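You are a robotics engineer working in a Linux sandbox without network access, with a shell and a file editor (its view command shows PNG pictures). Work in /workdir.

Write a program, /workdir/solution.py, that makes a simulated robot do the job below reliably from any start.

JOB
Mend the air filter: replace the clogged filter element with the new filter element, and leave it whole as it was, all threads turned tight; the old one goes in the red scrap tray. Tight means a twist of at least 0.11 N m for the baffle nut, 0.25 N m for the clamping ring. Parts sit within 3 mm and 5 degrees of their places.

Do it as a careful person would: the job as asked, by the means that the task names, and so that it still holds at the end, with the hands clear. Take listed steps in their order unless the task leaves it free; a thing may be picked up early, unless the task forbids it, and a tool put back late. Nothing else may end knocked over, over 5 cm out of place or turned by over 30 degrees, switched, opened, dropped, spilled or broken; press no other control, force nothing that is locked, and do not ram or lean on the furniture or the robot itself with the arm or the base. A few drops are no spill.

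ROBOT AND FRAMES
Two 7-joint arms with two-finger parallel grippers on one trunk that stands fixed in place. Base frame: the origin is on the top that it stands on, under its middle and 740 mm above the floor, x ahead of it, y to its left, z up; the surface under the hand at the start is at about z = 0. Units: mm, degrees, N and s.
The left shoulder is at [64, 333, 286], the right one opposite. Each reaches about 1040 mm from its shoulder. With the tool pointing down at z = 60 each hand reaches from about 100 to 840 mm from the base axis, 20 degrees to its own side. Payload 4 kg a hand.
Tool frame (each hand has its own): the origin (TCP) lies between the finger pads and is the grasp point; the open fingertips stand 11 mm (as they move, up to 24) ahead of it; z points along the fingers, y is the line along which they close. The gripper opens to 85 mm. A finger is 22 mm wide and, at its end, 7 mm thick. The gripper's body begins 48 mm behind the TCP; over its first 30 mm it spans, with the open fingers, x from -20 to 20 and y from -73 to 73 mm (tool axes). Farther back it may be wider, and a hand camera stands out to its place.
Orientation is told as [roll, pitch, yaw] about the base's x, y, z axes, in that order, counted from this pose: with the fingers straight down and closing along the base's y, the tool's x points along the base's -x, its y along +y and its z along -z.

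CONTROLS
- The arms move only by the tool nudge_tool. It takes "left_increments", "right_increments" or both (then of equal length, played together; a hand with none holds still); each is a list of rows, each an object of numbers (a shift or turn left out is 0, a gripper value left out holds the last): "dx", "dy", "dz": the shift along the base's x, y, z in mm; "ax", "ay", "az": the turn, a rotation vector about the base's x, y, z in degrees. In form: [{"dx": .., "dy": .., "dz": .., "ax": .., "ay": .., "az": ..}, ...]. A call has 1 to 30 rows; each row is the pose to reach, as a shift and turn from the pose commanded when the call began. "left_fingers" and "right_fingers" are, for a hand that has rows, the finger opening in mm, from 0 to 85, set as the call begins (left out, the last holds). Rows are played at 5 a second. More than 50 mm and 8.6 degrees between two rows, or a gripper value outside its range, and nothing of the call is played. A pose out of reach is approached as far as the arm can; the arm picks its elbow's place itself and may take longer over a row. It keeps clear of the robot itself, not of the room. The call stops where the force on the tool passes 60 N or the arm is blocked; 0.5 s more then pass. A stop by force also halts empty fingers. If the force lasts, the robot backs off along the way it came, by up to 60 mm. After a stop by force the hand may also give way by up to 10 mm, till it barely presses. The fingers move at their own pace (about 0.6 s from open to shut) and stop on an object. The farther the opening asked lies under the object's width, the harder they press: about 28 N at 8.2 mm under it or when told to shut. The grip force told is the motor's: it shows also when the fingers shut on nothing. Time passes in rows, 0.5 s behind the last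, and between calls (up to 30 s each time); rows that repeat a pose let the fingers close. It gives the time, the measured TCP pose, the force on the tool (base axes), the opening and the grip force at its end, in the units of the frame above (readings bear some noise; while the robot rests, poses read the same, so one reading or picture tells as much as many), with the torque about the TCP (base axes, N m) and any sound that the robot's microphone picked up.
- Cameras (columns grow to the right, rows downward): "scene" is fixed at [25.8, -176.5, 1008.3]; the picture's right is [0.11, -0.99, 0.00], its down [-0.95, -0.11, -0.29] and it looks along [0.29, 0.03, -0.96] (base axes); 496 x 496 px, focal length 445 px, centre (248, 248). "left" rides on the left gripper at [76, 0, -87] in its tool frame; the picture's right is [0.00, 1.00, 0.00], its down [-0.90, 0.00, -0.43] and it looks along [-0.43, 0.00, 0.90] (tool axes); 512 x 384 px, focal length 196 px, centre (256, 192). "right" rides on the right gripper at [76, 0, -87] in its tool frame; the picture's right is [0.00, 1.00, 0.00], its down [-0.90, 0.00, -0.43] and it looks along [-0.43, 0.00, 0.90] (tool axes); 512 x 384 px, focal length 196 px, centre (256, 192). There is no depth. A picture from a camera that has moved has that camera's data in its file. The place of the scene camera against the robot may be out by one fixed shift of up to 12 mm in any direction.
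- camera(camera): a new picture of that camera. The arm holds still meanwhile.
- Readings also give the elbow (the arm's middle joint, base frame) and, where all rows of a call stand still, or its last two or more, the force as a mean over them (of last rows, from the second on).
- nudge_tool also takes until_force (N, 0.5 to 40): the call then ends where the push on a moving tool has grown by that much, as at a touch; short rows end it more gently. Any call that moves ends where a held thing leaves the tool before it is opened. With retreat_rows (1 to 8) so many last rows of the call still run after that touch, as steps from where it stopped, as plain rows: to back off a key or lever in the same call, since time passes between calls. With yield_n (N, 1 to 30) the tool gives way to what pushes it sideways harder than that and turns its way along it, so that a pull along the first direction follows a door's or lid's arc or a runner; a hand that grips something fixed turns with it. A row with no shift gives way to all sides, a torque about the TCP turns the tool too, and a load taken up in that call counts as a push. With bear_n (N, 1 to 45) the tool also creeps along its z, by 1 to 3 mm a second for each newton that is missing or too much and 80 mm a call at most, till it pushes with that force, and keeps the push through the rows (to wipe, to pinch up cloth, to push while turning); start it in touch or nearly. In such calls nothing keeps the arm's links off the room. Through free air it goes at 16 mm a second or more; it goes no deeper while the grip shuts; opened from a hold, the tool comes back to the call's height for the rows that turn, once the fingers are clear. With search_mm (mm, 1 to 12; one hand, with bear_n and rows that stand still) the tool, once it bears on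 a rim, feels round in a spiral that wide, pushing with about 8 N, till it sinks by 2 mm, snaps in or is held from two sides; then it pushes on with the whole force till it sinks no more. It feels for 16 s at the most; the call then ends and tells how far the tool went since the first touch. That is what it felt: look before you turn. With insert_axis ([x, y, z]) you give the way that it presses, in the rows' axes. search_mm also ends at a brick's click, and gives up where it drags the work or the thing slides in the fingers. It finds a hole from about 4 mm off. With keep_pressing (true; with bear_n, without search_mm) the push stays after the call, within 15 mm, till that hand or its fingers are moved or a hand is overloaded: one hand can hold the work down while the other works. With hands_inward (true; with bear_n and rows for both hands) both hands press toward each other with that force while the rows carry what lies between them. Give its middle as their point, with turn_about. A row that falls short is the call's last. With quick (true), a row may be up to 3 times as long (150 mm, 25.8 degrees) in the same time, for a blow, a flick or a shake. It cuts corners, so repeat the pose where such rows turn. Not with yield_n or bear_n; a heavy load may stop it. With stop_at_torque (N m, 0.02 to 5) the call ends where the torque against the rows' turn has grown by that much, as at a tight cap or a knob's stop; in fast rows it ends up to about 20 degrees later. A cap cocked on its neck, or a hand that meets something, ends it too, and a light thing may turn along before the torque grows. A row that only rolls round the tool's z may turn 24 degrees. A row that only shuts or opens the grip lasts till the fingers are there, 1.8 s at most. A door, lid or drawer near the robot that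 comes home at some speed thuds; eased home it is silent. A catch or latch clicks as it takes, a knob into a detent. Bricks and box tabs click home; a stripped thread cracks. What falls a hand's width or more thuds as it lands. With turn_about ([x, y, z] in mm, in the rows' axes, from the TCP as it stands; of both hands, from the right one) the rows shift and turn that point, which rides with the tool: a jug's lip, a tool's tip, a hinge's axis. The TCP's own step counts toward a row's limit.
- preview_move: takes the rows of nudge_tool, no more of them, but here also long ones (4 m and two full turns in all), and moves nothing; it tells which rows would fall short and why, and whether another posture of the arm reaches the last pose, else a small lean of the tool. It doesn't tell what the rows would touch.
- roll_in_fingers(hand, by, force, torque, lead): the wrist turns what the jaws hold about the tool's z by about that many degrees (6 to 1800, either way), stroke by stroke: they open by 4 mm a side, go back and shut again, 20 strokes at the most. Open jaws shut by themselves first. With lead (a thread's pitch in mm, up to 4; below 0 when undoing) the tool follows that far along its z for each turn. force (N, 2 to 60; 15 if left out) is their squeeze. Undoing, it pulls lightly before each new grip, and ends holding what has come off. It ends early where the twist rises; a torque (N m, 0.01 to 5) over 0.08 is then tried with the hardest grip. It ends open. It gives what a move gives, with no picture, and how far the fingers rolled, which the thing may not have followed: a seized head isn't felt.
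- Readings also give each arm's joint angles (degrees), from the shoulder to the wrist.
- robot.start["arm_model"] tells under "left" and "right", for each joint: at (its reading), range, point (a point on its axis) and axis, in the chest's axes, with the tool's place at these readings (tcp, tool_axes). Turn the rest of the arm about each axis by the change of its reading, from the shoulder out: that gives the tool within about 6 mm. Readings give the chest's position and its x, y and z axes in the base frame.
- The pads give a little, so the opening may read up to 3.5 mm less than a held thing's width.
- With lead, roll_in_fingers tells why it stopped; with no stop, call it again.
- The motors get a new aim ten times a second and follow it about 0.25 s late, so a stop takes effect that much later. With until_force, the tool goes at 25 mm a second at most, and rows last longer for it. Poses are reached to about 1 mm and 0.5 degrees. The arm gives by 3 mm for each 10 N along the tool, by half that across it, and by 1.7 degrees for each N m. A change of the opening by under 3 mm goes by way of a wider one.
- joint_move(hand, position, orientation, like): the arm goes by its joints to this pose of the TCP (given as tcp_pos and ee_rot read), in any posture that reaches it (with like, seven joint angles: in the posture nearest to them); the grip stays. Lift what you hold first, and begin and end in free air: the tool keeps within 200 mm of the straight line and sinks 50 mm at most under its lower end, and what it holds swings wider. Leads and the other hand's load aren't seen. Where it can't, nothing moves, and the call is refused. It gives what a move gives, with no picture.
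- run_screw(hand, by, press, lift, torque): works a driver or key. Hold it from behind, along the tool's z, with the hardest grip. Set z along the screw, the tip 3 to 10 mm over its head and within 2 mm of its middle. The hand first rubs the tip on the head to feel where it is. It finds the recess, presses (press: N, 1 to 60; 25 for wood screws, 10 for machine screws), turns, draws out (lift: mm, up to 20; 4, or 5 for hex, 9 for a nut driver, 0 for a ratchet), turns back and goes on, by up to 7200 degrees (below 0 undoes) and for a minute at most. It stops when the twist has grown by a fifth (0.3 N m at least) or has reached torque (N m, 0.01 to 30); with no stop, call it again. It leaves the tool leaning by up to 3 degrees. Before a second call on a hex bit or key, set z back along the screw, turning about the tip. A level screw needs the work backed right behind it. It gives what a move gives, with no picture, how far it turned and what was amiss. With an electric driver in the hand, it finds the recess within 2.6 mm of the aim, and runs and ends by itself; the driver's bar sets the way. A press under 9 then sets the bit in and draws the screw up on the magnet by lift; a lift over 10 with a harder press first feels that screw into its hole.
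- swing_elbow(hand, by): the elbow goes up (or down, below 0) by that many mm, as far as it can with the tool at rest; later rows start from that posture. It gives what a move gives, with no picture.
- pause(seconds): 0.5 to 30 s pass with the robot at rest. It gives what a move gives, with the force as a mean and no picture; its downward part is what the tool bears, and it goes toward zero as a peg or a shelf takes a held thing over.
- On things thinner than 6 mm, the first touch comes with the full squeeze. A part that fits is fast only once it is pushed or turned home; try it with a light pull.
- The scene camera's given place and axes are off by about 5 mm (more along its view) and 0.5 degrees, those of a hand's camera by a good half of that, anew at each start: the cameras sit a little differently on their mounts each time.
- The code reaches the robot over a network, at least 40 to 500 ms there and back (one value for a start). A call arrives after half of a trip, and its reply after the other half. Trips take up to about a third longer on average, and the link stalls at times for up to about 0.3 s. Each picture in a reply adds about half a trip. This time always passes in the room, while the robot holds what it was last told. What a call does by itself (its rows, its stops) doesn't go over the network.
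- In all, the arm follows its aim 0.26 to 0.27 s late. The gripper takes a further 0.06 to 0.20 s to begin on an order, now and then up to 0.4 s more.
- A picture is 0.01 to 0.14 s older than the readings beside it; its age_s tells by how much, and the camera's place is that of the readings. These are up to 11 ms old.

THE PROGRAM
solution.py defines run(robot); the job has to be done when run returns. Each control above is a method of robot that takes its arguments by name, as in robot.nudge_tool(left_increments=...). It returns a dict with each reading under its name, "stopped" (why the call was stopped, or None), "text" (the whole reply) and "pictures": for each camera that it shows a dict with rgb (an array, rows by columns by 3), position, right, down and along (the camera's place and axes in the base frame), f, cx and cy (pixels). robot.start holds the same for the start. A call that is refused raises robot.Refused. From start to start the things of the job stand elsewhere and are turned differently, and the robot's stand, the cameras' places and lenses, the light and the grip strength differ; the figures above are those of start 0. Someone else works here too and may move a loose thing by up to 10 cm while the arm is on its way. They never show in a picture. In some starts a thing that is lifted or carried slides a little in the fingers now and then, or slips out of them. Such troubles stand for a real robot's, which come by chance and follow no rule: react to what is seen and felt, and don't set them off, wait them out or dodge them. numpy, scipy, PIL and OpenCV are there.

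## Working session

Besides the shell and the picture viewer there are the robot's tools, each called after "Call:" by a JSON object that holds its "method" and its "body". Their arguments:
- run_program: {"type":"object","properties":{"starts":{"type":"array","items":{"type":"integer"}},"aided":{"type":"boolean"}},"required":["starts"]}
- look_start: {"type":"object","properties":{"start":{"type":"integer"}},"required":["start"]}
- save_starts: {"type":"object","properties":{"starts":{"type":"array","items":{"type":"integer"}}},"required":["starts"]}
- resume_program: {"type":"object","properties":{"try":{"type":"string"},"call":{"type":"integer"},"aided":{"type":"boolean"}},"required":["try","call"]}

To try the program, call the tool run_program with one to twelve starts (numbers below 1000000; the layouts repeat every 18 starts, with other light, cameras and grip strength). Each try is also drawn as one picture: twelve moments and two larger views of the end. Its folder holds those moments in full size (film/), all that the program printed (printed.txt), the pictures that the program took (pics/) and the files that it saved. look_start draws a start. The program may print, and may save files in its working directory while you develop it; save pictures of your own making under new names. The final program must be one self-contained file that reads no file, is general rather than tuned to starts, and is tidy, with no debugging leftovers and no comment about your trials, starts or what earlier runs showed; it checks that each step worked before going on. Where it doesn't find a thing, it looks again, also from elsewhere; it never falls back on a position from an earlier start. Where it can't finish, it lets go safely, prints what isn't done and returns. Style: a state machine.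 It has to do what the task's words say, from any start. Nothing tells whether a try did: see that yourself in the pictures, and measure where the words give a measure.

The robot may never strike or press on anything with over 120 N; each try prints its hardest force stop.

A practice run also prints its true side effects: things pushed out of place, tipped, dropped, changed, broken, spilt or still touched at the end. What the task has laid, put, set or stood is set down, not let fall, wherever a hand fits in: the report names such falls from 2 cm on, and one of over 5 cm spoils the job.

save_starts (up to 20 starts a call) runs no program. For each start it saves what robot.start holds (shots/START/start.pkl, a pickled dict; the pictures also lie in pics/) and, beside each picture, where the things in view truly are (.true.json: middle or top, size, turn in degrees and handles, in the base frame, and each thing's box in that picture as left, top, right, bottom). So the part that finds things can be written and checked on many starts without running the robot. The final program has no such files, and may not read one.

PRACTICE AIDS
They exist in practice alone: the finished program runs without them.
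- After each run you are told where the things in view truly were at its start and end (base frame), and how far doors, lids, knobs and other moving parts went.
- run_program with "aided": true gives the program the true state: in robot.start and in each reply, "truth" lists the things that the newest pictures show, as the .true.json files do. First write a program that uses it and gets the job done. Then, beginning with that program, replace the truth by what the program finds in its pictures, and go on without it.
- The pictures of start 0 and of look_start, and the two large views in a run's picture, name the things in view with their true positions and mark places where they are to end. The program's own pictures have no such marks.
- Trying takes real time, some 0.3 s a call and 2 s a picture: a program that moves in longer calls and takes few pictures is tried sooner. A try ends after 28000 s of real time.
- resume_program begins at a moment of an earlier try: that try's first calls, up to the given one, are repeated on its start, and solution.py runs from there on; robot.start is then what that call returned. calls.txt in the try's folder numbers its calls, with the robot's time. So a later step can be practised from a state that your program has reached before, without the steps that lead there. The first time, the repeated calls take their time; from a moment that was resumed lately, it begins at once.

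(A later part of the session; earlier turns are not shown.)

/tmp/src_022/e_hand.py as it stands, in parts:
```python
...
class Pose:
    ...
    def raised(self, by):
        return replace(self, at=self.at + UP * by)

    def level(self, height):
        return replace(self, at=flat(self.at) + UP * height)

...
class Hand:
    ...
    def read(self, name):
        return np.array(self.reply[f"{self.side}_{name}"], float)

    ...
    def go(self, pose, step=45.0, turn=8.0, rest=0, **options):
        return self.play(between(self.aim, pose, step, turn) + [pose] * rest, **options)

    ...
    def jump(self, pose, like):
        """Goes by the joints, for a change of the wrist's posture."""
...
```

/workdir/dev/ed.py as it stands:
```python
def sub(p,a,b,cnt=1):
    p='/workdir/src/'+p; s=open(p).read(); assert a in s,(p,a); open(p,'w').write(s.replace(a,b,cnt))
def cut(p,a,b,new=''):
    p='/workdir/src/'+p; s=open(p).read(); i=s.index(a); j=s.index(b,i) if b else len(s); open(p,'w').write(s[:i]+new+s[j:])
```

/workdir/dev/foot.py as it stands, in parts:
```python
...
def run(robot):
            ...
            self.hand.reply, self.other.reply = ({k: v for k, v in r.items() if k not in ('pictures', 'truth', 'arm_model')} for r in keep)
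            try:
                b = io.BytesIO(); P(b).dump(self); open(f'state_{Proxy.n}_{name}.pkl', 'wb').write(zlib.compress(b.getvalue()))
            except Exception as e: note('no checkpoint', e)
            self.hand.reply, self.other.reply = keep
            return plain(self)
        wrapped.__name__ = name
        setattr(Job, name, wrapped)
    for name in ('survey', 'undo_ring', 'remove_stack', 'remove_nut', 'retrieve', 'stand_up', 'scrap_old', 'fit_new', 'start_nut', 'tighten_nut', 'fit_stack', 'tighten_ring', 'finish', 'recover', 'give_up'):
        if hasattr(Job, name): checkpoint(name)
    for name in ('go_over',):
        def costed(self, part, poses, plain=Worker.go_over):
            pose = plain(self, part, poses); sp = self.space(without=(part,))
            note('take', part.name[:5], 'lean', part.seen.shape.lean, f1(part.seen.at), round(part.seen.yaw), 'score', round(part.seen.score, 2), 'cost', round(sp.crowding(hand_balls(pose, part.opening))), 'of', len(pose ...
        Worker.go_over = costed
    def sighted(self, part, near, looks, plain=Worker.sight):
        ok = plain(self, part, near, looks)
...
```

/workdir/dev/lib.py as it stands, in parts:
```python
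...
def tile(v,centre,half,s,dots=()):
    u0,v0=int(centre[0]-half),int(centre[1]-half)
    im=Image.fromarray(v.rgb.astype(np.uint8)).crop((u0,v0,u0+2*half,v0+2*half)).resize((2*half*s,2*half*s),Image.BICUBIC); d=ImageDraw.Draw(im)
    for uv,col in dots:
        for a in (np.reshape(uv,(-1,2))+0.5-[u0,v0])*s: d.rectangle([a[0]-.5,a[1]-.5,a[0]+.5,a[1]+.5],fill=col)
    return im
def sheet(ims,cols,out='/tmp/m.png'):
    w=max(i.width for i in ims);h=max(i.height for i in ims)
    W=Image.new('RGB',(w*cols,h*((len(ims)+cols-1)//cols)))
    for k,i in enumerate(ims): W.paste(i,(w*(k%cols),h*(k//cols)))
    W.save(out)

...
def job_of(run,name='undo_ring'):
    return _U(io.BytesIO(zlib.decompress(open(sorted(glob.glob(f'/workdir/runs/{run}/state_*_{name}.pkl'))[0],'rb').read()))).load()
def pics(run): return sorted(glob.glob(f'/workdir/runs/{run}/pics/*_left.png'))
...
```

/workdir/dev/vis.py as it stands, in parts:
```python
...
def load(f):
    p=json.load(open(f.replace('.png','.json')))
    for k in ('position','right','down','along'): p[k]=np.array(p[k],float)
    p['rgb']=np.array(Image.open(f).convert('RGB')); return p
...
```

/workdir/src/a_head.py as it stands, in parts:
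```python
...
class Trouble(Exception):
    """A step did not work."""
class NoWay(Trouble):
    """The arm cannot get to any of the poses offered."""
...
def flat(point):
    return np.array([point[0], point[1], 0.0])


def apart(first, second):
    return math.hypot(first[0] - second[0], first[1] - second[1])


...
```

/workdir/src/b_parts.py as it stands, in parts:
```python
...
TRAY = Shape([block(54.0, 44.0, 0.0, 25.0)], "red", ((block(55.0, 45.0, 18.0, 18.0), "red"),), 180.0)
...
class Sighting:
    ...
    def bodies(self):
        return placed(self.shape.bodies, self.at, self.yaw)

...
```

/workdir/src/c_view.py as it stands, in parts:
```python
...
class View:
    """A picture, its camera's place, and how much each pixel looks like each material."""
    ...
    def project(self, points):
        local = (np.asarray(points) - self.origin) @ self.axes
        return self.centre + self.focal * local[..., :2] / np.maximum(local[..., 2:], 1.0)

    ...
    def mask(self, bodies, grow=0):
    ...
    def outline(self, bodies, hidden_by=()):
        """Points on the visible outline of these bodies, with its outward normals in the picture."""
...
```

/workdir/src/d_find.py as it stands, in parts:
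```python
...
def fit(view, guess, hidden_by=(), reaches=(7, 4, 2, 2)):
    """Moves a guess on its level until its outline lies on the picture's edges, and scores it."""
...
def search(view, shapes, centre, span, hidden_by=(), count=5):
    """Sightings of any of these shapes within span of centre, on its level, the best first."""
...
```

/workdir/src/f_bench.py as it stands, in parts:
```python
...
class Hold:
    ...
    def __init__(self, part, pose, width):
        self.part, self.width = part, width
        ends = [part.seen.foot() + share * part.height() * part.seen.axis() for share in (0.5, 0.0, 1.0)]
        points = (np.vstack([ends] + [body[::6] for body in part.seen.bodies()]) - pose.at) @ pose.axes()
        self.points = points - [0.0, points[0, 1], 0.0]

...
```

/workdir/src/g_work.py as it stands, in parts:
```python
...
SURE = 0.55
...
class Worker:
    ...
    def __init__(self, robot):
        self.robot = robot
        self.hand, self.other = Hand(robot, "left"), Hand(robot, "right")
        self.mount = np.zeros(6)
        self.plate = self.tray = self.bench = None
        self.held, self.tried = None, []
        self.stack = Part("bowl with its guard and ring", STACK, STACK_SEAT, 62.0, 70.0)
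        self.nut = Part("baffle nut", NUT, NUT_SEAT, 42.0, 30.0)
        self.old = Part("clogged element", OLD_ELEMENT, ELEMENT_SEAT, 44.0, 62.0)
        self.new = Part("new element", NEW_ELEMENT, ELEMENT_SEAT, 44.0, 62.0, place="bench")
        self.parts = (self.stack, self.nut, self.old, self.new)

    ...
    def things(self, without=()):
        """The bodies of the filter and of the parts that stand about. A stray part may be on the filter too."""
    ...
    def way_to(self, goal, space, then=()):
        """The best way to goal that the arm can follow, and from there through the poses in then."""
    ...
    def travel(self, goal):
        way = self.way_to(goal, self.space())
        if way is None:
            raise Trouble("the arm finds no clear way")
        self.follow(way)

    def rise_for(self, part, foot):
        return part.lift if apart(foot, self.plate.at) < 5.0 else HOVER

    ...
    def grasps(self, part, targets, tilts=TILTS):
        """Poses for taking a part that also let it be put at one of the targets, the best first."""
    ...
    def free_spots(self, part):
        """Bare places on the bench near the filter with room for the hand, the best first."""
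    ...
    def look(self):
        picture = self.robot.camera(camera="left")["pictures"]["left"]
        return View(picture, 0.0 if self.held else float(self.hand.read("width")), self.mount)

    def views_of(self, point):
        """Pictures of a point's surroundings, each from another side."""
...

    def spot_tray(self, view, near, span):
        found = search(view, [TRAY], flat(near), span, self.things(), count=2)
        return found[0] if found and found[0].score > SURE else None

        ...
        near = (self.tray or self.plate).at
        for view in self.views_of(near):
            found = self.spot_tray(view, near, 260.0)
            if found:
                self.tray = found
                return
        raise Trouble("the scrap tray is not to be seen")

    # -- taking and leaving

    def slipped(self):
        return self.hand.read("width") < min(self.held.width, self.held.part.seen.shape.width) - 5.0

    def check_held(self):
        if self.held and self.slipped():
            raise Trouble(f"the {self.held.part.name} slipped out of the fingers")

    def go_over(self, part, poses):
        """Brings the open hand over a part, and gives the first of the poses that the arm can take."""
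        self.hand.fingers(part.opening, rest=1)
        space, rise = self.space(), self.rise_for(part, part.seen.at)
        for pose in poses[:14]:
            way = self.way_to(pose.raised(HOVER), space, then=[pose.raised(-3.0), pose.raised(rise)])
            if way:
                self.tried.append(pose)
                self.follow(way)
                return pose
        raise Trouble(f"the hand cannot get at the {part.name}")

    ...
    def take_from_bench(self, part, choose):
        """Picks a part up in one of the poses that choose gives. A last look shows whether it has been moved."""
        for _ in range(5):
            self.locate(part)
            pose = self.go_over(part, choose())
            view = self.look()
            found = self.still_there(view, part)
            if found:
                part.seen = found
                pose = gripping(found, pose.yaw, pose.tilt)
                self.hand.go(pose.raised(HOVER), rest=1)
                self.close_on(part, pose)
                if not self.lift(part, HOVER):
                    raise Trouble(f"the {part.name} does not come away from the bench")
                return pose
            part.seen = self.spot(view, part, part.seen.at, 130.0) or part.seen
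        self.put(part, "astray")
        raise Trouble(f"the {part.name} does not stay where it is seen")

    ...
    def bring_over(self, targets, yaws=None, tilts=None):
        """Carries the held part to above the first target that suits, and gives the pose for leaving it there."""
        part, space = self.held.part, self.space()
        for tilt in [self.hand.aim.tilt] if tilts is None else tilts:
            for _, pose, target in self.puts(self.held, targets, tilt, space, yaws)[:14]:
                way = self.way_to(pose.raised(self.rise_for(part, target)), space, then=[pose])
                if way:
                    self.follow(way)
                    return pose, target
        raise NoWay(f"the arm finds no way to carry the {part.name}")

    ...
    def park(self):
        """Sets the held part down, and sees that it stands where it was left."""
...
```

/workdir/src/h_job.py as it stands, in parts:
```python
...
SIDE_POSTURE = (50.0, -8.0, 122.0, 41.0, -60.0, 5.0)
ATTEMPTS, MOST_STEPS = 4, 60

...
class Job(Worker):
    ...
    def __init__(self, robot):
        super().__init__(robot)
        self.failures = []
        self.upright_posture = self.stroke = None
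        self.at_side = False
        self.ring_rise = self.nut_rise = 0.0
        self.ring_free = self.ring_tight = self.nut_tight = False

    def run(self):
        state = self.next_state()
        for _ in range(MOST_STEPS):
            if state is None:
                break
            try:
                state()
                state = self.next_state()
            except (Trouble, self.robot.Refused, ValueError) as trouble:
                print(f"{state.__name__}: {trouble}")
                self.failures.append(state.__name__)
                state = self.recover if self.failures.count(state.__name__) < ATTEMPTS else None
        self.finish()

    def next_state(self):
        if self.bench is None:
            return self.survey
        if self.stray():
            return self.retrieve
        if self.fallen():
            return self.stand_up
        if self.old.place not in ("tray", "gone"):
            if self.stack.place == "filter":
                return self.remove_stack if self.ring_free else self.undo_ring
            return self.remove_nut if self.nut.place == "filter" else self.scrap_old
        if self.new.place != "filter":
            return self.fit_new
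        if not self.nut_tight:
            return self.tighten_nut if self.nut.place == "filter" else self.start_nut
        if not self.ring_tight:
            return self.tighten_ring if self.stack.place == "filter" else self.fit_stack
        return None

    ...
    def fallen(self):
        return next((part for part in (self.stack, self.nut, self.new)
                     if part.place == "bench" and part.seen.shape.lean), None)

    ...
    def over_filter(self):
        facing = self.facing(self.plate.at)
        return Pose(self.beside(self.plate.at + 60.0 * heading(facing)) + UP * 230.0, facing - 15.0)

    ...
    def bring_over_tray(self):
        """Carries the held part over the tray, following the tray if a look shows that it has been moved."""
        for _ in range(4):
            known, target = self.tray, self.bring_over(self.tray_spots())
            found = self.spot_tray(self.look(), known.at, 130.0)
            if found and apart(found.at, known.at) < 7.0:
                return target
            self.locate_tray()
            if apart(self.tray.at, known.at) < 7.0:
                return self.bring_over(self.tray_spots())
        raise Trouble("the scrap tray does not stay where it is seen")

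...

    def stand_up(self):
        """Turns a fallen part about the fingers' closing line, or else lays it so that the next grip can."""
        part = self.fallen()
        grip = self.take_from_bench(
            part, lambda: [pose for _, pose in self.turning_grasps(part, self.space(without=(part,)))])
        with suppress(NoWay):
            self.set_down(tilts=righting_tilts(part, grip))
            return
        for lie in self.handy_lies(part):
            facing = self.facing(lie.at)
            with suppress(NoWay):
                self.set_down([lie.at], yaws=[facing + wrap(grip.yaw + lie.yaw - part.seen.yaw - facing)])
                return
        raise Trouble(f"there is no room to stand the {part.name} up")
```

```bash
cd /workdir; c() { sed -E 's/ w ([0-9.]+) F (\S+) Tz \S+/ w\1/; s/follow>follow/f/; s/left hand would fall short: //' | cut -c1-${1:-170}; }; echo "== 11"; awk '/STATE scrap_old/{n++} n==1' runs/024_start11/log.txt | grep -v settle | c 200 | head -16; echo "== 1"; awk '/STATE start_nut/{n++} n==1' runs/024_start1/log.txt | grep -v settle | c 200 | head -14;  echo "== 6";  awk '/STATE start_nut/{n++} n==1' runs/024_start6/log.txt | grep -v settle | grep -E "take |preview|lift" | c 200 | head -8; echo "== 13"; awk '/STATE scrap_old/{n++} n==1' runs/024_start13/log.txt | grep -E "take |preview|lift|##" | c 200 | head -8;  echo "== 16"; awk '/STATE start_nut/{n++} n==1' runs/024_start16/log.txt | c 200 | head -8
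```

```text
== 11
## STATE scrap_old after call 173
175 358 views_of>f [231.3,-326.8,150.2] [0.0,-0.2,104.6] w43.0
176 locate_tray>views_of>look PIC
177 360 costed>go_over>fingers [231.3,-326.8,150.4] [0.0,-0.2,104.6] w44.4
179 362 go_over>f [199.4,-295.6,147.4] [0.0,15.6,87.3] w44.4
## take clogg lean 0.0 [199.3,-299.9,64.0] 0 score 0.0 cost 7 of 24
181 366 scrap_old>take_from_filter>close_on [199.1,-296.9,101.3] [0.1,16.1,87.3] w44.4
182 368 take_from_filter>close_on>fingers [199.4,-296.9,101.6] [0.1,16.1,87.3] w26.0 cloele[199,-300,80,-90,0]
183 369 scrap_old>take_from_filter>lift [199.3,-297.4,112.0] [0.1,16.1,87.3] w26.0 cloele[199,-300,91,-90,0]
184 371 scrap_old>take_from_filter>lift [199.4,-298.0,163.8] [0.1,16.1,87.3] w26.0 cloele[199,-301,142,-90,0]
186 374 bring_over>f [257.3,-432.7,87.5] [-0.1,16.2,119.5] w26.0 cloele[259,-435,66,-58,0]
187 scrap_old>bring_over_tray>look PIC
189 377 views_of>f [231.0,-327.7,150.3] [-0.1,0.3,104.5] w26.0 cloele[230,-325,129,-73,16]
190 locate_tray>views_of>look PIC
## scrap_old: the arm finds no way to carry the clogged element
## STATE recover after call 190
== 1
## STATE start_nut after call 296
298 537 views_of>f [245.9,-175.0,149.6] [0.1,0.1,143.1] w44.2
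299 sight>views_of>look PIC
300 539 costed>go_over>fingers [245.9,-175.1,149.5] [0.1,0.1,143.1] w41.8
302 541 go_over>f [290.6,-207.9,75.2] [0.1,0.1,143.1] w41.8
## take baffl lean 0.0 [288.2,-207.2,0.0] 0 score 0.86 cost 0 of 4
303 start_nut>take_from_bench>look PIC
304 542 start_nut>take_from_bench [289.9,-209.0,75.6] [0.1,0.1,143.1] w41.8
306 546 start_nut>take_from_bench>close_on [289.0,-208.0,31.6] [0.1,0.1,143.1] w41.8
307 548 take_from_bench>close_on>fingers [289.0,-208.0,31.7] [0.1,0.1,142.8] w22.8
308 550 start_nut>take_from_bench>lift [287.9,-208.2,40.9] [0.1,0.1,142.8] w22.8 bafnut[286,-207,19,-100,0]
309 551 start_nut>take_from_bench>lift [288.7,-208.5,77.6] [0.1,0.1,142.8] w22.8 bafnut[287,-208,56,-100,0]
310 bring_over>way_to>can_follow preview row 3, 4, 5, 6, 7, 8, 9, 10, 11, 12 (row 3: joint 6, 7 at its end (1 is at the shoulder); short by 7.0 mm and 7.0 degrees;
311 bring_over>way_to>can_follow preview row 4, 5, 6, 7, 8, 9, 10, 11, 12, 13, 14, 15, 16 (row 4: the arm would meet the robot's body; short by 29.0 mm and 0.0 deg
== 6
## take baffl lean 0.0 [48.6,-151.8,0.0] 0 score 0.92 cost 0 of 4
487 738 start_nut>take_from_bench>lift [48.1,-152.1,40.8] [-0.1,0.0,58.5] w21.9 bafnut[48,-152,20,44,0]
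488 740 start_nut>take_from_bench>lift [48.6,-152.6,77.7] [-0.1,0.0,58.5] w21.9 bafnut[49,-152,57,44,0]
489 bring_over>way_to>can_follow preview row 12, 13, 14, 15, 16, 17, 18, 19, 20, 21, 22, 23 (row 12: the arm would meet the robot's body; short by 1.0 mm and 15.0 
490 bring_over>way_to>can_follow preview row 6, 7, 8, 9, 10, 11, 12, 13, 14, 15, 16, 17 (row 6: the arm would meet the robot's body; short by 14.0 mm and 14.0 degr
== 13
## STATE scrap_old after call 180
## take clogg lean 0.0 [199.6,-250.0,64.0] 0 score 0.0 cost 19 of 32
191 397 scrap_old>take_from_filter>lift [195.2,-245.4,111.9] [0.1,24.1,133.5] w24.9 cloele[199,-249,90,-90,0]
192 399 scrap_old>take_from_filter>lift [196.1,-246.4,163.7] [0.2,24.2,133.5] w24.9 cloele[200,-250,142,-90,0]
## scrap_old: the arm finds no way to carry the clogged element
## STATE recover after call 198
## STATE retrieve after call 209
## sight clogg True lean 0.0 [298.0,-146.2,0.0] 0 0.92
== 16
## STATE start_nut after call 220
222 442 views_of>f [245.4,-376.7,150.3] [0.2,24.1,33.9] w44.1
223 sight>views_of>look PIC
224 443 costed>go_over>fingers [245.3,-376.7,150.5] [0.2,24.0,33.9] w56.2
## start_nut: the hand cannot get at the baffle nut
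## STATE recover after call 224
225 445 recover>fingers [245.3,-376.7,150.5] [0.2,24.0,33.9] w75.7
226 446 recover [246.3,-375.8,170.6] [0.1,24.0,33.9] w75.7
```

```bash
cd /workdir; c() { sed -E 's/ w ([0-9.]+) F (\S+) Tz \S+/ w\1/; s/follow>follow/f/; s/left hand would fall short: //; s/stopped in row [0-9]+ \(left hand\): the force on.*/STOP/' | cut -c1-${1:-170}; }; echo "== 9"; grep -A40 "FORCED .* bow0" runs/024_start9/log.txt | grep -E "^##|bowgua" | c 200 | head -12;  awk '/STATE fit_stack/{n++} n==1' runs/024_start9/log.txt | grep -v settle | c 180 | tail -7; echo "== 17"; grep -B7 "does not take" runs/024_start17/log.txt | sed -E 's/Tz \S+//' | cut -c1-230; echo "== 5"; grep -A62 "FORCED .* bow1" runs/024_start5/log.txt | grep -E "^## [^S]|bowgua|STOP" | c 200 | head -24; echo == 1;  grep -B3 "out of the arm" runs/024_start1/log.txt | c 260; echo == 6;  grep -B5 "met something" runs/024_start6/log.txt | c 200
```

```text
== 9
## FORCED DROP bow0 [ 207. -227.  225.]
102 198 set_down>bring_over>follow [228.1,-155.9,224.5] [0.2,0.1,81.2] w54.0 filbow[223,-149,51,67,177] bowgua[223,-149,26,67,180] clarin[224,-149,10,21,180]
## remove_stack: the bowl with its guard and ring slipped out of the fingers
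## STATE recover after call 103
## STATE retrieve after call 106
## sight bowl  True lean 0.0 [224.3,-152.2,0.0] 0 0.69
## STATE remove_nut after call 109
365 696 fit_stack>fit_part>take_from_bench [222.7,-149.9,134.2] [-0.1,0.1,-131.2] w62.6
366 699 fit_part>take_from_bench>close_on [222.2,-150.2,86.6] [-0.1,0.1,-131.2] w62.6
367 700 take_from_bench>close_on>fingers [222.3,-150.3,87.0] [-0.1,0.1,-131.2] w50.5
## fit_stack: the fingers did not close on the bowl with its guard and ring
## STATE recover after call 367
368 702 recover>fingers [222.3,-150.3,86.9] [-0.1,0.1,-131.2] w70.8
369 703 recover [221.6,-149.6,107.0] [0.0,0.1,-131.2] w70.8
== 17
269 496 seat_held>lower>settle [201.2,-250.0,155.9] [0.0,0.1,-101.2] w 22.6 F [0.7,0.0,-1.0]  bafnut[201,-251,136,-140,0]
270 497 start_nut>seat_held>lower [200.7,-251.7,149.5] [0.0,0.0,-101.2] w 22.6 F [-0.2,0.2,0.4]  bafnut[201,-253,129,-140,0]
271 499 start_nut>seat_held>lower [200.7,-251.1,138.0] [0.0,0.1,-101.2] w 22.6 F [-0.2,0.2,0.4]  bafnut[201,-252,118,-140,0] stopped in row 10 (left hand): the force on the tool changed by as much as was asked; the 
272 504 start_nut>seat_held>feel [200.4,-249.7,132.5] [-0.4,-0.4,-101.2] w 22.5 F [-1.7,-1.6,0.2]  bafnut[200,-250,113,-143,5] the left tool went since the first touch: [-0.3, 1.4, -5.2] stopped in row 3 (left hand): it sank and b
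273 508 start_nut [200.1,-250.1,132.5] [-0.3,-0.3,118.7] w 22.5 F [-0.7,-0.4,5.0]  bafnut[200,-249,113,77,5]
274 510 start_nut>is_fast [200.2,-250.2,136.2] [-0.4,-0.4,119.0] w 22.5 F [0.9,-0.3,0.8]  bafnut[200,-249,116,77,5]
275 511 start_nut>is_fast [200.2,-250.2,132.6] [-0.3,-0.5,119.0] w 22.5 F [-2.0,-0.9,1.0]  bafnut[200,-249,113,77,5]
## start_nut: the baffle nut does not take the thread
== 5
## FORCED TIP bow1 [ 291. -171.   80.]
385 707 bring_over>follow>fingers [291.7,-169.6,80.7] [-0.4,58.0,161.5] w69.6 filbow[317,-179,25,-110,103] bowgua[327,-183,28,-110,103] clarin[336,-185,30,-112,93]
## fit_stack: the bowl with its guard and ring slipped out of the fingers
## sight bowl  True lean 99.0 [316.3,-179.2,0.0] 164 0.79
## take bowl  lean 99.0 [318.9,-180.0,0.0] 163 score 0.67 cost 38 of 8
## stand_up: the fingers met something on their way down to the bowl with its guard and ring
## take bowl  lean 99.0 [319.1,-180.0,0.0] 162 score 0.69 cost 26 of 8
427 744 take_from_bench>close_on>fingers [258.2,-160.8,25.9] [-0.3,46.3,161.9] w10.6 filbow[318,-180,25,-110,103] bowgua[327,-182,28,-110,103]
428 745 stand_up>take_from_bench>lift [259.4,-160.8,35.8] [-0.3,46.3,161.9] w10.6 filbow[320,-180,35,-110,103] bowgua[329,-182,36,-110,103] clarin[337,-185,36,-110,92]
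429 747 stand_up>take_from_bench>lift [258.7,-161.4,72.1] [-0.3,46.3,161.9] w10.6 filbow[319,-180,71,-110,103] bowgua[328,-183,72,-110,103] clarin[336,-186,72,-110,92]
431 751 bring_over>f [338.0,-253.9,162.0] [0.3,-30.9,-109.3] w10.6 filbow[342,-242,100,-9,26] bowgua[344,-237,87,-9,26] clarin[347,-225,61,34,26]
432 752 set_down>lower>settle [335.9,-254.7,161.7] [-0.2,-30.9,-108.5] w10.6 filbow[339,-242,100,-8,26] bowgua[341,-237,87,-8,26] clarin[345,-225,61,35,26]
433 754 stand_up>set_down>lower [336.0,-254.4,129.6] [-0.3,-30.9,-108.5] w10.6 filbow[339,-242,68,-8,26] bowgua[341,-237,55,-8,26] clarin[345,-225,29,35,26]
434 757 stand_up>set_down>lower [335.4,-254.7,116.3] [-0.2,-31.0,-108.6] w10.6 filbow[339,-242,54,-8,26] bowgua[341,-237,41,-8,26] clarin[344,-227,18,37,19] STOP
435 759 set_down>let_go>fingers [335.5,-254.6,116.1] [-0.2,-31.0,-108.5] w62.4 filbow[348,-212,51,-8,0] bowgua[348,-212,37,-8,0] clarin[348,-213,10,37,0]
## sight bowl  True lean 0.0 [348.8,-212.7,0.0] 0 0.81
== 1
250 476 bring_over>f [338.8,-274.8,84.6] [-0.1,-35.6,25.7] w25.0 newele[350,-269,64,-80,0]
251 477 set_down>lower>settle [339.5,-275.1,82.1] [0.0,-36.1,26.1] w25.0 newele[351,-269,61,-80,1]
252 478 stand_up>set_down>lower [339.5,-274.0,78.8] [0.0,-36.1,26.1] w25.0 newele[351,-268,58,-80,1] left hand out of reach, approached as far as the arm can: row 2 (row 2: the arm would meet
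## stand_up: a pose was out of the arm's reach
== 6
213 409 go_over>f [142.3,-199.8,72.2] [-0.1,-20.2,-171.9] w41.8
## take baffl lean 104.0 [128.9,-202.4,0.0] 8 score 0.9 cost 61 of 5
214 stand_up>take_from_bench>look PIC
215 410 stand_up>take_from_bench [142.4,-199.9,72.4] [0.0,-20.2,-171.9] w41.8
216 413 stand_up>take_from_bench>close_on [138.6,-201.8,28.5] [0.2,-19.9,-172.3] w41.8 STOP
## stand_up: the fingers met something on their way down to the baffle nut
```

```bash
cd /workdir; cat > /tmp/t6.py <<'E'
exec(open('/workdir/dev/lib.py').read())
import re
ims=[]
for run in sorted(glob.glob('/workdir/runs/02[34]_*')):
    run=run.split('/')[-1]; L=open(f'/workdir/runs/{run}/log.txt').read().split('\n')
    looks=[l for l in L if ' PIC' in l]; fs=pics(run)[1:]
    looks=[l for l in looks if 'look' in l]
    if len(looks)!=len(fs): print(run,len(looks),len(fs)); continue
    for l,g in zip(looks,fs):
        if 'bring_over_tray>look' in l or 'scrap_old>look' in l:
            job=job_of(run,'scrap_old'); job.old.place='hand'; v=View(vis.load(g),0.0,job.mount)
            f=search(v,[TRAY],flat(job.tray.at),130.,job.things(),count=2); h=fit(v,job.tray,job.things())
            whole=v.mask(job.tray.bodies()); print(run,[(round(a.score,2),round(apart(a.at,job.tray.at))) for a in f[:1]+[h]],round((whole&(v.clear>0)).sum()/whole.sum(),2),end=' | ')
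            if (not f or f[0].score<SURE) and len(ims)<3: ims.append(tile(v,(256,192),190,1,[(v.project(v.outline(job.tray.bodies())[0]),'cyan')]))
            break
sheet(ims,3)
E
python3 /tmp/t6.py
```

```text
023_start10 [(0.92, 1), (0.92, 1)] 0.67 | 023_start3 [(0.84, 2), (0.84, 2)] 0.84 | 024_start1 [(0.88, 1), (0.88, 1)] 0.79 | 024_start11 [(0.0, 21), (0.91, 2)] 0.44 | 024_start12 [(0.87, 3), (0.87, 3)] 0.8 | 024_start13 [(0.0, 35), (0.88, 2)] 0.34 | 024_start16 [(0.56, 4), (0.91, 2)] 0.34 | 024_start17 [(0.74, 1), (0.75, 1)] 0.83 | 024_start5 [(0.89, 1), (0.89, 1)] 0.79 | 024_start6 [(0.0, 21), (0.91, 3)] 0.43 | 024_start9 [(0.0, 42), (0.92, 3)] 0.55 | 
```

View /tmp/m.png

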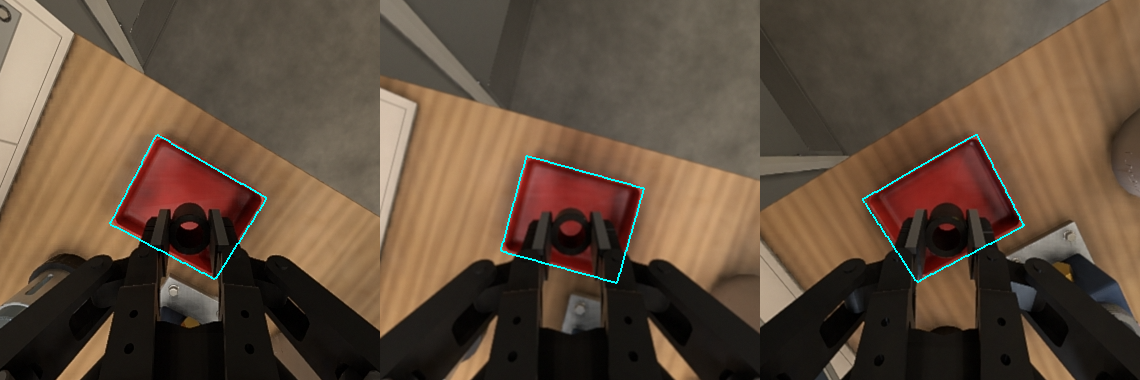

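```bash
cd /workdir; cat > /tmp/e3.py <<'E'
exec(open('/workdir/dev/ed.py').read())
cut('g_work.py','    def spot_tray','    # -- taking and leaving','''    def spot_tray(self, view):
        """The tray, if this picture shows it in its known place or moved from there."""
        others = self.things()
        fits = [fit(view, self.tray, others)] + search(view, [TRAY], self.tray.at, 150.0, others, count=2)
        found = max(fits, key=lambda found: found.score)
        return found if found.score > SURE else None

    def locate_tray(self):
        for view in self.views_of(self.tray.at):
            found = self.spot_tray(view)
            if found:
                self.tray = found
                return
        raise Trouble("the scrap tray is not to be seen")

''')
sub('h_job.py','self.spot_tray(self.look(), known.at, 130.0)','self.spot_tray(self.look())')
sub('f_bench.py','self.part, self.width = part, width','self.part, self.tilt, self.width = part, pose.tilt, width')
sub('g_work.py','[self.hand.aim.tilt] if tilts is None','[self.held.tilt] if tilts is None')
sub('g_work.py','raise Trouble("the arm finds no clear way")','raise NoWay("the arm finds no clear way")')
sub('g_work.py','raise Trouble(f"the hand cannot get at','raise NoWay(f"the hand cannot get at')
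sub('g_work.py','''            pose = self.go_over(part, choose())
''','''            self.awkward = part
            pose = self.go_over(part, choose())
            self.awkward = None
''')
sub('g_work.py','self.held, self.tried = None, []','self.held = self.awkward = None\n        self.tried = []')
sub('g_work.py','way = self.way_to(pose.raised(self.rise_for(part, target)), space, then=[pose])','way = self.way_to(pose.raised(self.rise_for(part, target)), space, then=[pose.raised(-4.0)])')
sub('h_job.py','ATTEMPTS, MOST_STEPS = 4, 60','ATTEMPTS, MOST_STEPS = 5, 70')
sub('h_job.py','self.at_side = False\n        self.ring_rise','self.at_side = self.twisted = False\n        self.ring_rise')
sub('h_job.py','''        if self.fallen():
''','''        if self.twisted:
            return self.untwist
        if self.awkward:
            return self.move_awkward
        if self.fallen():
''')
sub('h_job.py','''                self.failures.append(state.__name__)
''','''                self.failures.append(state.__name__)
                self.twisted |= isinstance(trouble, NoWay) and self.upright_posture is not None
''')
sub('h_job.py','''    def stand_up(self):''','''    def untwist(self):
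        """Brings the arm back to the posture in which it works from above."""
        self.twisted = False
        with suppress(NoWay):
            self.travel(self.over_filter())
        if np.abs(self.hand.read("joint angles") - self.upright_posture).max() > 25.0:
            self.hand.go(self.hand.aim.level(max(self.hand.aim.at[2], 200.0)))
            self.hand.jump(self.over_filter(), self.upright_posture)

    def move_awkward(self):
        """Takes a part that the hand could not get at for its step in any other way, and parks it."""
        part, self.awkward = self.awkward, None
        self.take_from_bench(part, lambda: self.grasps(part, self.free_spots(part)[:3]))
        self.park()

    def stand_up(self):''')
sub('h_job.py','''        part = self.fallen()
        grip =''','''        part, self.twisted = self.fallen(), True
        grip =''')
E
python3 /tmp/e3.py; sed -i "s/'retrieve', 'stand_up', /'retrieve', 'stand_up', 'untwist', 'move_awkward', /" dev/foot.py; dev/build.sh; python3 -c "
exec(open('/workdir/dev/lib.py').read()); print('ok')"
```

```text
1621 solution.py
ok
```

Call:
{"method": "run_program", "body": {"starts": [108,109,111,112,114,115,116,118,119,122,123,124]}}

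```text
start 108: the program ran to its end; ended at 923 s after 458 calls; force stops 0; side effects: none; picture: runs/025_start108/film.png
truly, at the start (base frame, mm): new filter element middle [288.0, -291.0, 16.0], turned 36.0 degrees; filter bowl middle [200.0, -250.0, 111.0], turned -90.0 degrees; bowl guard middle [200.0, -250.0, 97.0], turned -90.0 degrees; baffle nut middle [200.0, -250.0, 106.0], turned -90.0 degrees; clamping ring middle [200.0, -250.0, 68.0], turned -90.0 degrees; red scrap tray top [260.0, -385.0, 4.0], turned -90.0 degrees; leaflet middle [509.0, -246.0, 133.0], turned -93.0 degrees; scrap tray middle [260.0, -385.0, 13.0], turned -90.0 degrees
truly, at the end (base frame, mm): filter bowl middle [201.0, -250.0, 111.0], turned -45.0 degrees; bowl guard middle [200.0, -250.0, 97.0], turned -43.0 degrees; baffle nut middle [200.0, -250.0, 106.0], turned -12.0 degrees; clamping ring middle [200.0, -250.0, 68.0], turned -35.0 degrees; clogged filter element middle [261.0, -385.0, 20.0], turned 34.0 degrees; red scrap tray top [260.0, -385.0, 4.0], turned -90.0 degrees; blue tube plug middle [189.0, -53.0, 7.0], turned -90.0 degrees; black tube plug middle [241.0, -44.0, 7.0], turned -90.0 degrees; black tube plug middle [137.0, -41.0, 7.0], turned -90.0 degrees; blue tube plug middle [85.0, -51.0, 7.0], turned -90.0 degrees; scrap tray middle [260.0, -385.0, 13.0], turned -90.0 degrees; leaflet middle [509.0, -246.0, 133.0], turned -93.0 degrees
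scrap_old: the clogged element slipped out of the fingers
recover: stopped in row 1 (left hand): the held thing left the tool; the commanded pose is now the measured one
The filter is mended.

start 109: the program ran to its end; ended at 796 s after 374 calls; force stops 0; side effects: none; picture: runs/025_start109/film.png
truly, at the start (base frame, mm): new filter element middle [299.0, -264.0, 16.0], turned 162.0 degrees; filter bowl middle [200.0, -250.0, 111.0], turned -90.0 degrees; bowl guard middle [200.0, -250.0, 97.0], turned -90.0 degrees; baffle nut middle [200.0, -250.0, 106.0], turned -90.0 degrees; clamping ring middle [200.0, -250.0, 68.0], turned -90.0 degrees; red scrap tray top [260.0, -385.0, 4.0], turned -90.0 degrees; leaflet middle [518.0, -241.0, 133.0], turned -90.0 degrees; piping chart middle [544.0, 200.0, 133.0], turned -90.0 degrees; scrap tray middle [260.0, -385.0, 13.0], turned -90.0 degrees; black tube plug middle [241.0, -44.0, 7.0], turned -90.0 degrees
truly, at the end (base frame, mm): filter bowl middle [200.0, -249.0, 111.0], turned -136.0 degrees; bowl guard middle [200.0, -249.0, 97.0], turned -136.0 degrees; baffle nut middle [200.0, -250.0, 106.0], turned -6.0 degrees; clamping ring middle [200.0, -250.0, 68.0], turned -113.0 degrees; clogged filter element middle [260.0, -387.0, 20.0], turned 32.0 degrees; red scrap tray top [260.0, -385.0, 4.0], turned -90.0 degrees; blue tube plug middle [189.0, -53.0, 7.0], turned -90.0 degrees; black tube plug middle [241.0, -44.0, 7.0], turned -90.0 degrees; black tube plug middle [137.0, -41.0, 7.0], turned -90.0 degrees; blue tube plug middle [85.0, -51.0, 7.0], turned -90.0 degrees; scrap tray middle [260.0, -385.0, 13.0], turned -90.0 degrees; leaflet middle [518.0, -241.0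, 133.0], turned -90.0 degrees
The filter is mended.

start 111: the program ran to its end; ended at 801 s after 384 calls; force stops 0; side effects: none; picture: runs/025_start111/film.png
truly, at the start (base frame, mm): new filter element middle [172.0, -130.0, 16.0], turned -137.0 degrees; filter bowl middle [200.0, -250.0, 111.0], turned -90.0 degrees; bowl guard middle [200.0, -250.0, 97.0], turned -90.0 degrees; baffle nut middle [200.0, -250.0, 106.0], turned -90.0 degrees; clamping ring middle [200.0, -250.0, 68.0], turned -90.0 degrees; red scrap tray top [260.0, -385.0, 4.0], turned -90.0 degrees; scrap tray middle [260.0, -385.0, 13.0], turned -90.0 degrees; leaflet middle [516.0, -252.0, 133.0], turned -91.0 degrees
truly, at the end (base frame, mm): filter bowl middle [200.0, -249.0, 111.0], turned -91.0 degrees; bowl guard middle [201.0, -250.0, 97.0], turned -91.0 degrees; baffle nut middle [200.0, -250.0, 106.0], turned 27.0 degrees; clamping ring middle [200.0, -250.0, 68.0], turned -61.0 degrees; clogged filter element middle [259.0, -387.0, 20.0], turned 2.0 degrees; red scrap tray top [260.0, -385.0, 4.0], turned -90.0 degrees; blue tube plug middle [189.0, -53.0, 7.0], turned -90.0 degrees; black tube plug middle [241.0, -44.0, 7.0], turned -90.0 degrees; black tube plug middle [137.0, -41.0, 7.0], turned -90.0 degrees; blue tube plug middle [85.0, -51.0, 7.0], turned -90.0 degrees; scrap tray middle [260.0, -385.0, 13.0], turned -90.0 degrees; leaflet middle [516.0, -252.0, 133.0], turned -91.0 degrees
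The filter is mended.

start 112: the program ran to its end; ended at 830 s after 400 calls; force stops 0; side effects: none; picture: runs/025_start112/film.png
truly, at the start (base frame, mm): new filter element middle [267.0, -163.0, 16.0], turned 8.0 degrees; filter bowl middle [200.0, -250.0, 111.0], turned -90.0 degrees; bowl guard middle [200.0, -250.0, 97.0], turned -90.0 degrees; baffle nut middle [200.0, -250.0, 106.0], turned -90.0 degrees; clamping ring middle [200.0, -250.0, 68.0], turned -90.0 degrees; red scrap tray top [260.0, -385.0, 4.0], turned -90.0 degrees; leaflet middle [533.0, -253.0, 133.0], turned -91.0 degrees; piping chart middle [544.0, 200.0, 133.0], turned -90.0 degrees; black tube plug middle [241.0, -44.0, 7.0], turned -90.0 degrees; scrap tray middle [260.0, -385.0, 13.0], turned -90.0 degrees; blue tube plug middle [189.0, -53.0, 7.0], turned -90.0 degrees
truly, at the end (base frame, mm): filter bowl middle [200.0, -249.0, 111.0], turned -90.0 degrees; bowl guard middle [200.0, -250.0, 97.0], turned -90.0 degrees; baffle nut middle [200.0, -250.0, 106.0], turned 87.0 degrees; clamping ring middle [200.0, -250.0, 68.0], turned -81.0 degrees; clogged filter element middle [260.0, -387.0, 20.0], turned -103.0 degrees; red scrap tray top [260.0, -385.0, 4.0], turned -90.0 degrees; black tube plug middle [241.0, -44.0, 7.0], turned -90.0 degrees; black tube plug middle [137.0, -41.0, 7.0], turned -90.0 degrees; blue tube plug middle [85.0, -51.0, 7.0], turned -90.0 degrees; scrap tray middle [260.0, -385.0, 13.0], turned -90.0 degrees; leaflet middle [533.0, -253.0, 133.0], turned -91.0 degrees
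The filter is mended.

start 114: the program ran to its end; ended at 804 s after 386 calls; force stops 0; side effects: none; picture: runs/025_start114/film.png
truly, at the start (base frame, mm): new filter element middle [95.0, -235.0, 16.0], turned -46.0 degrees; filter bowl middle [200.0, -250.0, 111.0], turned -90.0 degrees; bowl guard middle [200.0, -250.0, 97.0], turned -90.0 degrees; baffle nut middle [200.0, -250.0, 106.0], turned -90.0 degrees; clamping ring middle [200.0, -250.0, 68.0], turned -90.0 degrees; red scrap tray top [260.0, -385.0, 4.0], turned -90.0 degrees; leaflet middle [530.0, -258.0, 133.0], turned -89.0 degrees; scrap tray middle [260.0, -385.0, 13.0], turned -90.0 degrees
truly, at the end (base frame, mm): filter bowl middle [200.0, -249.0, 111.0], turned -91.0 degrees; bowl guard middle [200.0, -249.0, 97.0], turned -93.0 degrees; baffle nut middle [200.0, -250.0, 106.0], turned -11.0 degrees; clamping ring middle [200.0, -250.0, 68.0], turned -87.0 degrees; clogged filter element middle [259.0, -385.0, 20.0], turned 2.0 degrees; red scrap tray top [260.0, -385.0, 4.0], turned -90.0 degrees; blue tube plug middle [189.0, -53.0, 7.0], turned -90.0 degrees; black tube plug middle [241.0, -44.0, 7.0], turned -90.0 degrees; black tube plug middle [137.0, -41.0, 7.0], turned -90.0 degrees; blue tube plug middle [85.0, -51.0, 7.0], turned -90.0 degrees; scrap tray middle [260.0, -385.0, 13.0], turned -90.0 degrees; leaflet middle [530.0, -258.0, 133.0], turned -89.0 degrees
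The filter is mended.

start 115: the program ran to its end; ended at 787 s after 379 calls; force stops 0; side effects: none; picture: runs/025_start115/film.png
truly, at the start (base frame, mm): new filter element middle [299.0, -283.0, 16.0], turned 77.0 degrees; filter bowl middle [200.0, -300.0, 111.0], turned -90.0 degrees; bowl guard middle [200.0, -300.0, 97.0], turned -90.0 degrees; baffle nut middle [200.0, -300.0, 106.0], turned -90.0 degrees; clamping ring middle [200.0, -300.0, 68.0], turned -90.0 degrees; red scrap tray top [260.0, -435.0, 4.0], turned -90.0 degrees; leaflet middle [527.0, -299.0, 133.0], turned -89.0 degrees; scrap tray middle [260.0, -435.0, 13.0], turned -90.0 degrees; piping chart middle [544.0, 150.0, 133.0], turned -90.0 degrees
truly, at the end (base frame, mm): filter bowl middle [200.0, -300.0, 111.0], turned -106.0 degrees; bowl guard middle [200.0, -300.0, 97.0], turned -107.0 degrees; baffle nut middle [200.0, -300.0, 106.0], turned -14.0 degrees; clamping ring middle [200.0, -300.0, 68.0], turned -101.0 degrees; clogged filter element middle [257.0, -422.0, 20.0], turned -74.0 degrees; red scrap tray top [260.0, -435.0, 4.0], turned -90.0 degrees; blue tube plug middle [189.0, -103.0, 7.0], turned -90.0 degrees; black tube plug middle [241.0, -94.0, 7.0], turned -90.0 degrees; black tube plug middle [137.0, -91.0, 7.0], turned -90.0 degrees; blue tube plug middle [85.0, -101.0, 7.0], turned -90.0 degrees; scrap tray middle [260.0, -435.0, 13.0], turned -90.0 degrees; leaflet middle [527.0, -299.0, 133.0], turned -89.0 degrees
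The filter is mended.

start 116: the program ran to its end; ended at 760 s after 364 calls; force stops 0; side effects: none; picture: runs/025_start116/film.png
truly, at the start (base frame, mm): new filter element middle [239.0, -307.0, 16.0], turned 140.0 degrees; filter bowl middle [200.0, -200.0, 111.0], turned -90.0 degrees; bowl guard middle [200.0, -200.0, 97.0], turned -90.0 degrees; baffle nut middle [200.0, -200.0, 106.0], turned -90.0 degrees; clamping ring middle [200.0, -200.0, 68.0], turned -90.0 degrees; red scrap tray top [309.0, -193.0, 4.0], turned -27.0 degrees; leaflet middle [515.0, -194.0, 133.0], turned -91.0 degrees; piping chart middle [544.0, 250.0, 133.0], turned -90.0 degrees; black tube plug middle [241.0, 6.0, 7.0], turned -90.0 degrees; scrap tray middle [309.0, -193.0, 13.0], turned -27.0 degrees
truly, at the end (base frame, mm): filter bowl middle [200.0, -200.0, 111.0], turned -119.0 degrees; bowl guard middle [200.0, -200.0, 97.0], turned -119.0 degrees; baffle nut middle [200.0, -200.0, 106.0], turned 6.0 degrees; clamping ring middle [200.0, -200.0, 68.0], turned -108.0 degrees; clogged filter element middle [309.0, -192.0, 20.0], turned -169.0 degrees; red scrap tray top [309.0, -193.0, 4.0], turned -27.0 degrees; scrap tray middle [309.0, -193.0, 13.0], turned -27.0 degrees; blue tube plug middle [189.0, -3.0, 7.0], turned -90.0 degrees; black tube plug middle [241.0, 6.0, 7.0], turned -90.0 degrees; black tube plug middle [137.0, 9.0, 7.0], turned -90.0 degrees; blue tube plug middle [85.0, -1.0, 7.0], turned -90.0 degrees; leaflet middle [515.0, -194.0, 133.0], turned -91.0 degrees
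The filter is mended.

start 118: the program ran to its end; ended at 904 s after 377 calls; force stops 0; side effects: none; picture: runs/025_start118/film.png
truly, at the start (base frame, mm): new filter element middle [74.0, -202.0, 16.0], turned -51.0 degrees; filter bowl middle [200.0, -200.0, 111.0], turned -90.0 degrees; bowl guard middle [200.0, -200.0, 97.0], turned -90.0 degrees; baffle nut middle [200.0, -200.0, 106.0], turned -90.0 degrees; clamping ring middle [200.0, -200.0, 68.0], turned -90.0 degrees; red scrap tray top [260.0, -335.0, 4.0], turned -90.0 degrees; leaflet middle [529.0, -195.0, 133.0], turned -90.0 degrees; scrap tray middle [260.0, -335.0, 13.0], turned -90.0 degrees; piping chart middle [544.0, 250.0, 133.0], turned -90.0 degrees; black tube plug middle [241.0, 6.0, 7.0], turned -90.0 degrees
truly, at the end (base frame, mm): filter bowl middle [201.0, -200.0, 111.0], turned -91.0 degrees; bowl guard middle [201.0, -200.0, 97.0], turned -91.0 degrees; baffle nut middle [200.0, -200.0, 106.0], turned 1.0 degrees; clamping ring middle [200.0, -200.0, 68.0], turned -59.0 degrees; clogged filter element middle [261.0, -337.0, 20.0], turned 2.0 degrees; red scrap tray top [260.0, -335.0, 4.0], turned -90.0 degrees; blue tube plug middle [189.0, -3.0, 7.0], turned -90.0 degrees; black tube plug middle [137.0, 9.0, 7.0], turned -90.0 degrees; blue tube plug middle [85.0, -1.0, 7.0], turned -90.0 degrees; scrap tray middle [260.0, -335.0, 13.0], turned -90.0 degrees; leaflet middle [529.0, -195.0, 133.0], turned -90.0 degrees
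The filter is mended.

start 119: the program ran to its end; ended at 797 s after 369 calls; force stops 0; side effects: none; picture: runs/025_start119/film.png
truly, at the start (base frame, mm): new filter element middle [244.0, -170.0, 16.0], turned 180.0 degrees; filter bowl middle [200.0, -300.0, 111.0], turned -90.0 degrees; bowl guard middle [200.0, -300.0, 97.0], turned -90.0 degrees; baffle nut middle [200.0, -300.0, 106.0], turned -90.0 degrees; clamping ring middle [200.0, -300.0, 68.0], turned -90.0 degrees; clogged filter element middle [200.0, -300.0, 80.0], turned -90.0 degrees; red scrap tray top [260.0, -435.0, 4.0], turned -90.0 degrees; scrap tray middle [260.0, -435.0, 13.0], turned -90.0 degrees; piping chart middle [544.0, 150.0, 133.0], turned -90.0 degrees; leaflet middle [514.0, -306.0, 133.0], turned -90.0 degrees; black tube plug middle [241.0, -94.0, 7.0], turned -90.0 degrees
truly, at the end (base frame, mm): filter bowl middle [201.0, -300.0, 111.0], turned -91.0 degrees; bowl guard middle [201.0, -300.0, 97.0], turned -91.0 degrees; baffle nut middle [200.0, -300.0, 106.0], turned 79.0 degrees; clamping ring middle [200.0, -300.0, 68.0], turned -83.0 degrees; clogged filter element middle [261.0, -434.0, 20.0], turned -28.0 degrees; red scrap tray top [260.0, -435.0, 4.0], turned -90.0 degrees; blue tube plug middle [189.0, -103.0, 7.0], turned -90.0 degrees; black tube plug middle [241.0, -94.0, 7.0], turned -90.0 degrees; black tube plug middle [137.0, -91.0, 7.0], turned -90.0 degrees; blue tube plug middle [85.0, -101.0, 7.0], turned -90.0 degrees; scrap tray middle [260.0, -435.0, 13.0], turned -90.0 degrees; leaflet middle [514.0, -306.0, 133.0], turned -90.0 degrees
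The filter is mended.

start 122: the program ran to its end; ended at 838 s after 388 calls; force stops 0; side effects: none; picture: runs/025_start122/film.png
truly, at the start (base frame, mm): new filter element middle [302.0, -162.0, 16.0], turned -140.0 degrees; filter bowl middle [200.0, -300.0, 111.0], turned -90.0 degrees; bowl guard middle [200.0, -300.0, 97.0], turned -90.0 degrees; baffle nut middle [200.0, -300.0, 106.0], turned -90.0 degrees; clamping ring middle [200.0, -300.0, 68.0], turned -90.0 degrees; clogged filter element middle [200.0, -300.0, 80.0], turned -90.0 degrees; red scrap tray top [314.0, -280.0, 4.0], turned 0.0 degrees; piping chart middle [544.0, 150.0, 133.0], turned -90.0 degrees; leaflet middle [524.0, -310.0, 133.0], turned -90.0 degrees; black tube plug middle [241.0, -94.0, 7.0], turned -90.0 degrees; scrap tray middle [314.0, -280.0, 13.0], turned 0.0 degrees
truly, at the end (base frame, mm): filter bowl middle [200.0, -300.0, 111.0], turned -30.0 degrees; bowl guard middle [200.0, -300.0, 97.0], turned -30.0 degrees; baffle nut middle [200.0, -300.0, 106.0], turned 73.0 degrees; clamping ring middle [200.0, -300.0, 68.0], turned -17.0 degrees; clogged filter element middle [316.0, -282.0, 20.0], turned -110.0 degrees; red scrap tray top [314.0, -280.0, 4.0], turned 0.0 degrees; scrap tray middle [314.0, -280.0, 13.0], turned 0.0 degrees; blue tube plug middle [189.0, -103.0, 7.0], turned -90.0 degrees; black tube plug middle [241.0, -94.0, 7.0], turned -90.0 degrees; black tube plug middle [137.0, -91.0, 7.0], turned -90.0 degrees; blue tube plug middle [85.0, -101.0, 7.0], turned -90.0 degrees; leaflet middle [524.0, -310.0, 133.0], turned -90.0 degrees
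The filter is mended.

start 123: the program ran to its end; ended at 975 s after 458 calls; force stops 0; side effects: none; picture: runs/025_start123/film.png
truly, at the start (base frame, mm): new filter element middle [39.0, -232.0, 16.0], turned 23.0 degrees; filter bowl middle [200.0, -250.0, 111.0], turned -90.0 degrees; bowl guard middle [200.0, -250.0, 97.0], turned -90.0 degrees; baffle nut middle [200.0, -250.0, 106.0], turned -90.0 degrees; clamping ring middle [200.0, -250.0, 68.0], turned -90.0 degrees; clogged filter element middle [200.0, -250.0, 80.0], turned -90.0 degrees; red scrap tray top [260.0, -385.0, 4.0], turned -90.0 degrees; leaflet middle [520.0, -245.0, 133.0], turned -92.0 degrees; scrap tray middle [260.0, -385.0, 13.0], turned -90.0 degrees
truly, at the end (base frame, mm): filter bowl middle [200.0, -250.0, 111.0], turned -29.0 degrees; bowl guard middle [199.0, -250.0, 97.0], turned -29.0 degrees; baffle nut middle [200.0, -250.0, 106.0], turned -74.0 degrees; clamping ring middle [200.0, -250.0, 68.0], turned -36.0 degrees; clogged filter element middle [260.0, -385.0, 20.0], turned 2.0 degrees; red scrap tray top [260.0, -385.0, 4.0], turned -90.0 degrees; blue tube plug middle [189.0, -53.0, 7.0], turned -90.0 degrees; black tube plug middle [241.0, -44.0, 7.0], turned -90.0 degrees; black tube plug middle [137.0, -41.0, 7.0], turned -90.0 degrees; blue tube plug middle [85.0, -51.0, 7.0], turned -90.0 degrees; scrap tray middle [260.0, -385.0, 13.0], turned -90.0 degrees; leaflet middle [520.0, -245.0, 133.0], turned -92.0 degrees
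fit_stack: the bowl with its guard and ring stands beside its seat
The filter is mended.

start 124: the program ran to its end; ended at 842 s after 400 calls; force stops 0; side effects: none; picture: runs/025_start124/film.png
truly, at the start (base frame, mm): new filter element middle [306.0, -266.0, 16.0], turned -92.0 degrees; filter bowl middle [200.0, -350.0, 111.0], turned -90.0 degrees; bowl guard middle [200.0, -350.0, 97.0], turned -90.0 degrees; baffle nut middle [200.0, -350.0, 106.0], turned -90.0 degrees; clamping ring middle [200.0, -350.0, 68.0], turned -90.0 degrees; red scrap tray top [260.0, -485.0, 4.0], turned -90.0 degrees; piping chart middle [544.0, 100.0, 133.0], turned -90.0 degrees; leaflet middle [524.0, -349.0, 133.0], turned -91.0 degrees; scrap tray middle [260.0, -485.0, 13.0], turned -90.0 degrees; black tube plug middle [241.0, -144.0, 7.0], turned -90.0 degrees; blue tube plug middle [189.0, -153.0, 7.0], turned -90.0 degrees
truly, at the end (base frame, mm): filter bowl middle [200.0, -350.0, 111.0], turned 0.0 degrees; bowl guard middle [200.0, -350.0, 97.0], turned 0.0 degrees; baffle nut middle [200.0, -350.0, 106.0], turned 44.0 degrees; clamping ring middle [200.0, -350.0, 68.0], turned 16.0 degrees; clogged filter element middle [261.0, -487.0, 20.0], turned -43.0 degrees; red scrap tray top [260.0, -485.0, 4.0], turned -90.0 degrees; black tube plug middle [241.0, -144.0, 7.0], turned -90.0 degrees; blue tube plug middle [189.0, -153.0, 7.0], turned -90.0 degrees; black tube plug middle [137.0, -141.0, 7.0], turned -90.0 degrees; blue tube plug middle [85.0, -151.0, 7.0], turned -90.0 degrees; scrap tray middle [260.0, -485.0, 13.0], turned -90.0 degrees; leaflet middle [524.0, -349.0, 133.0], turned -91.0 degrees
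The filter is mended.
```

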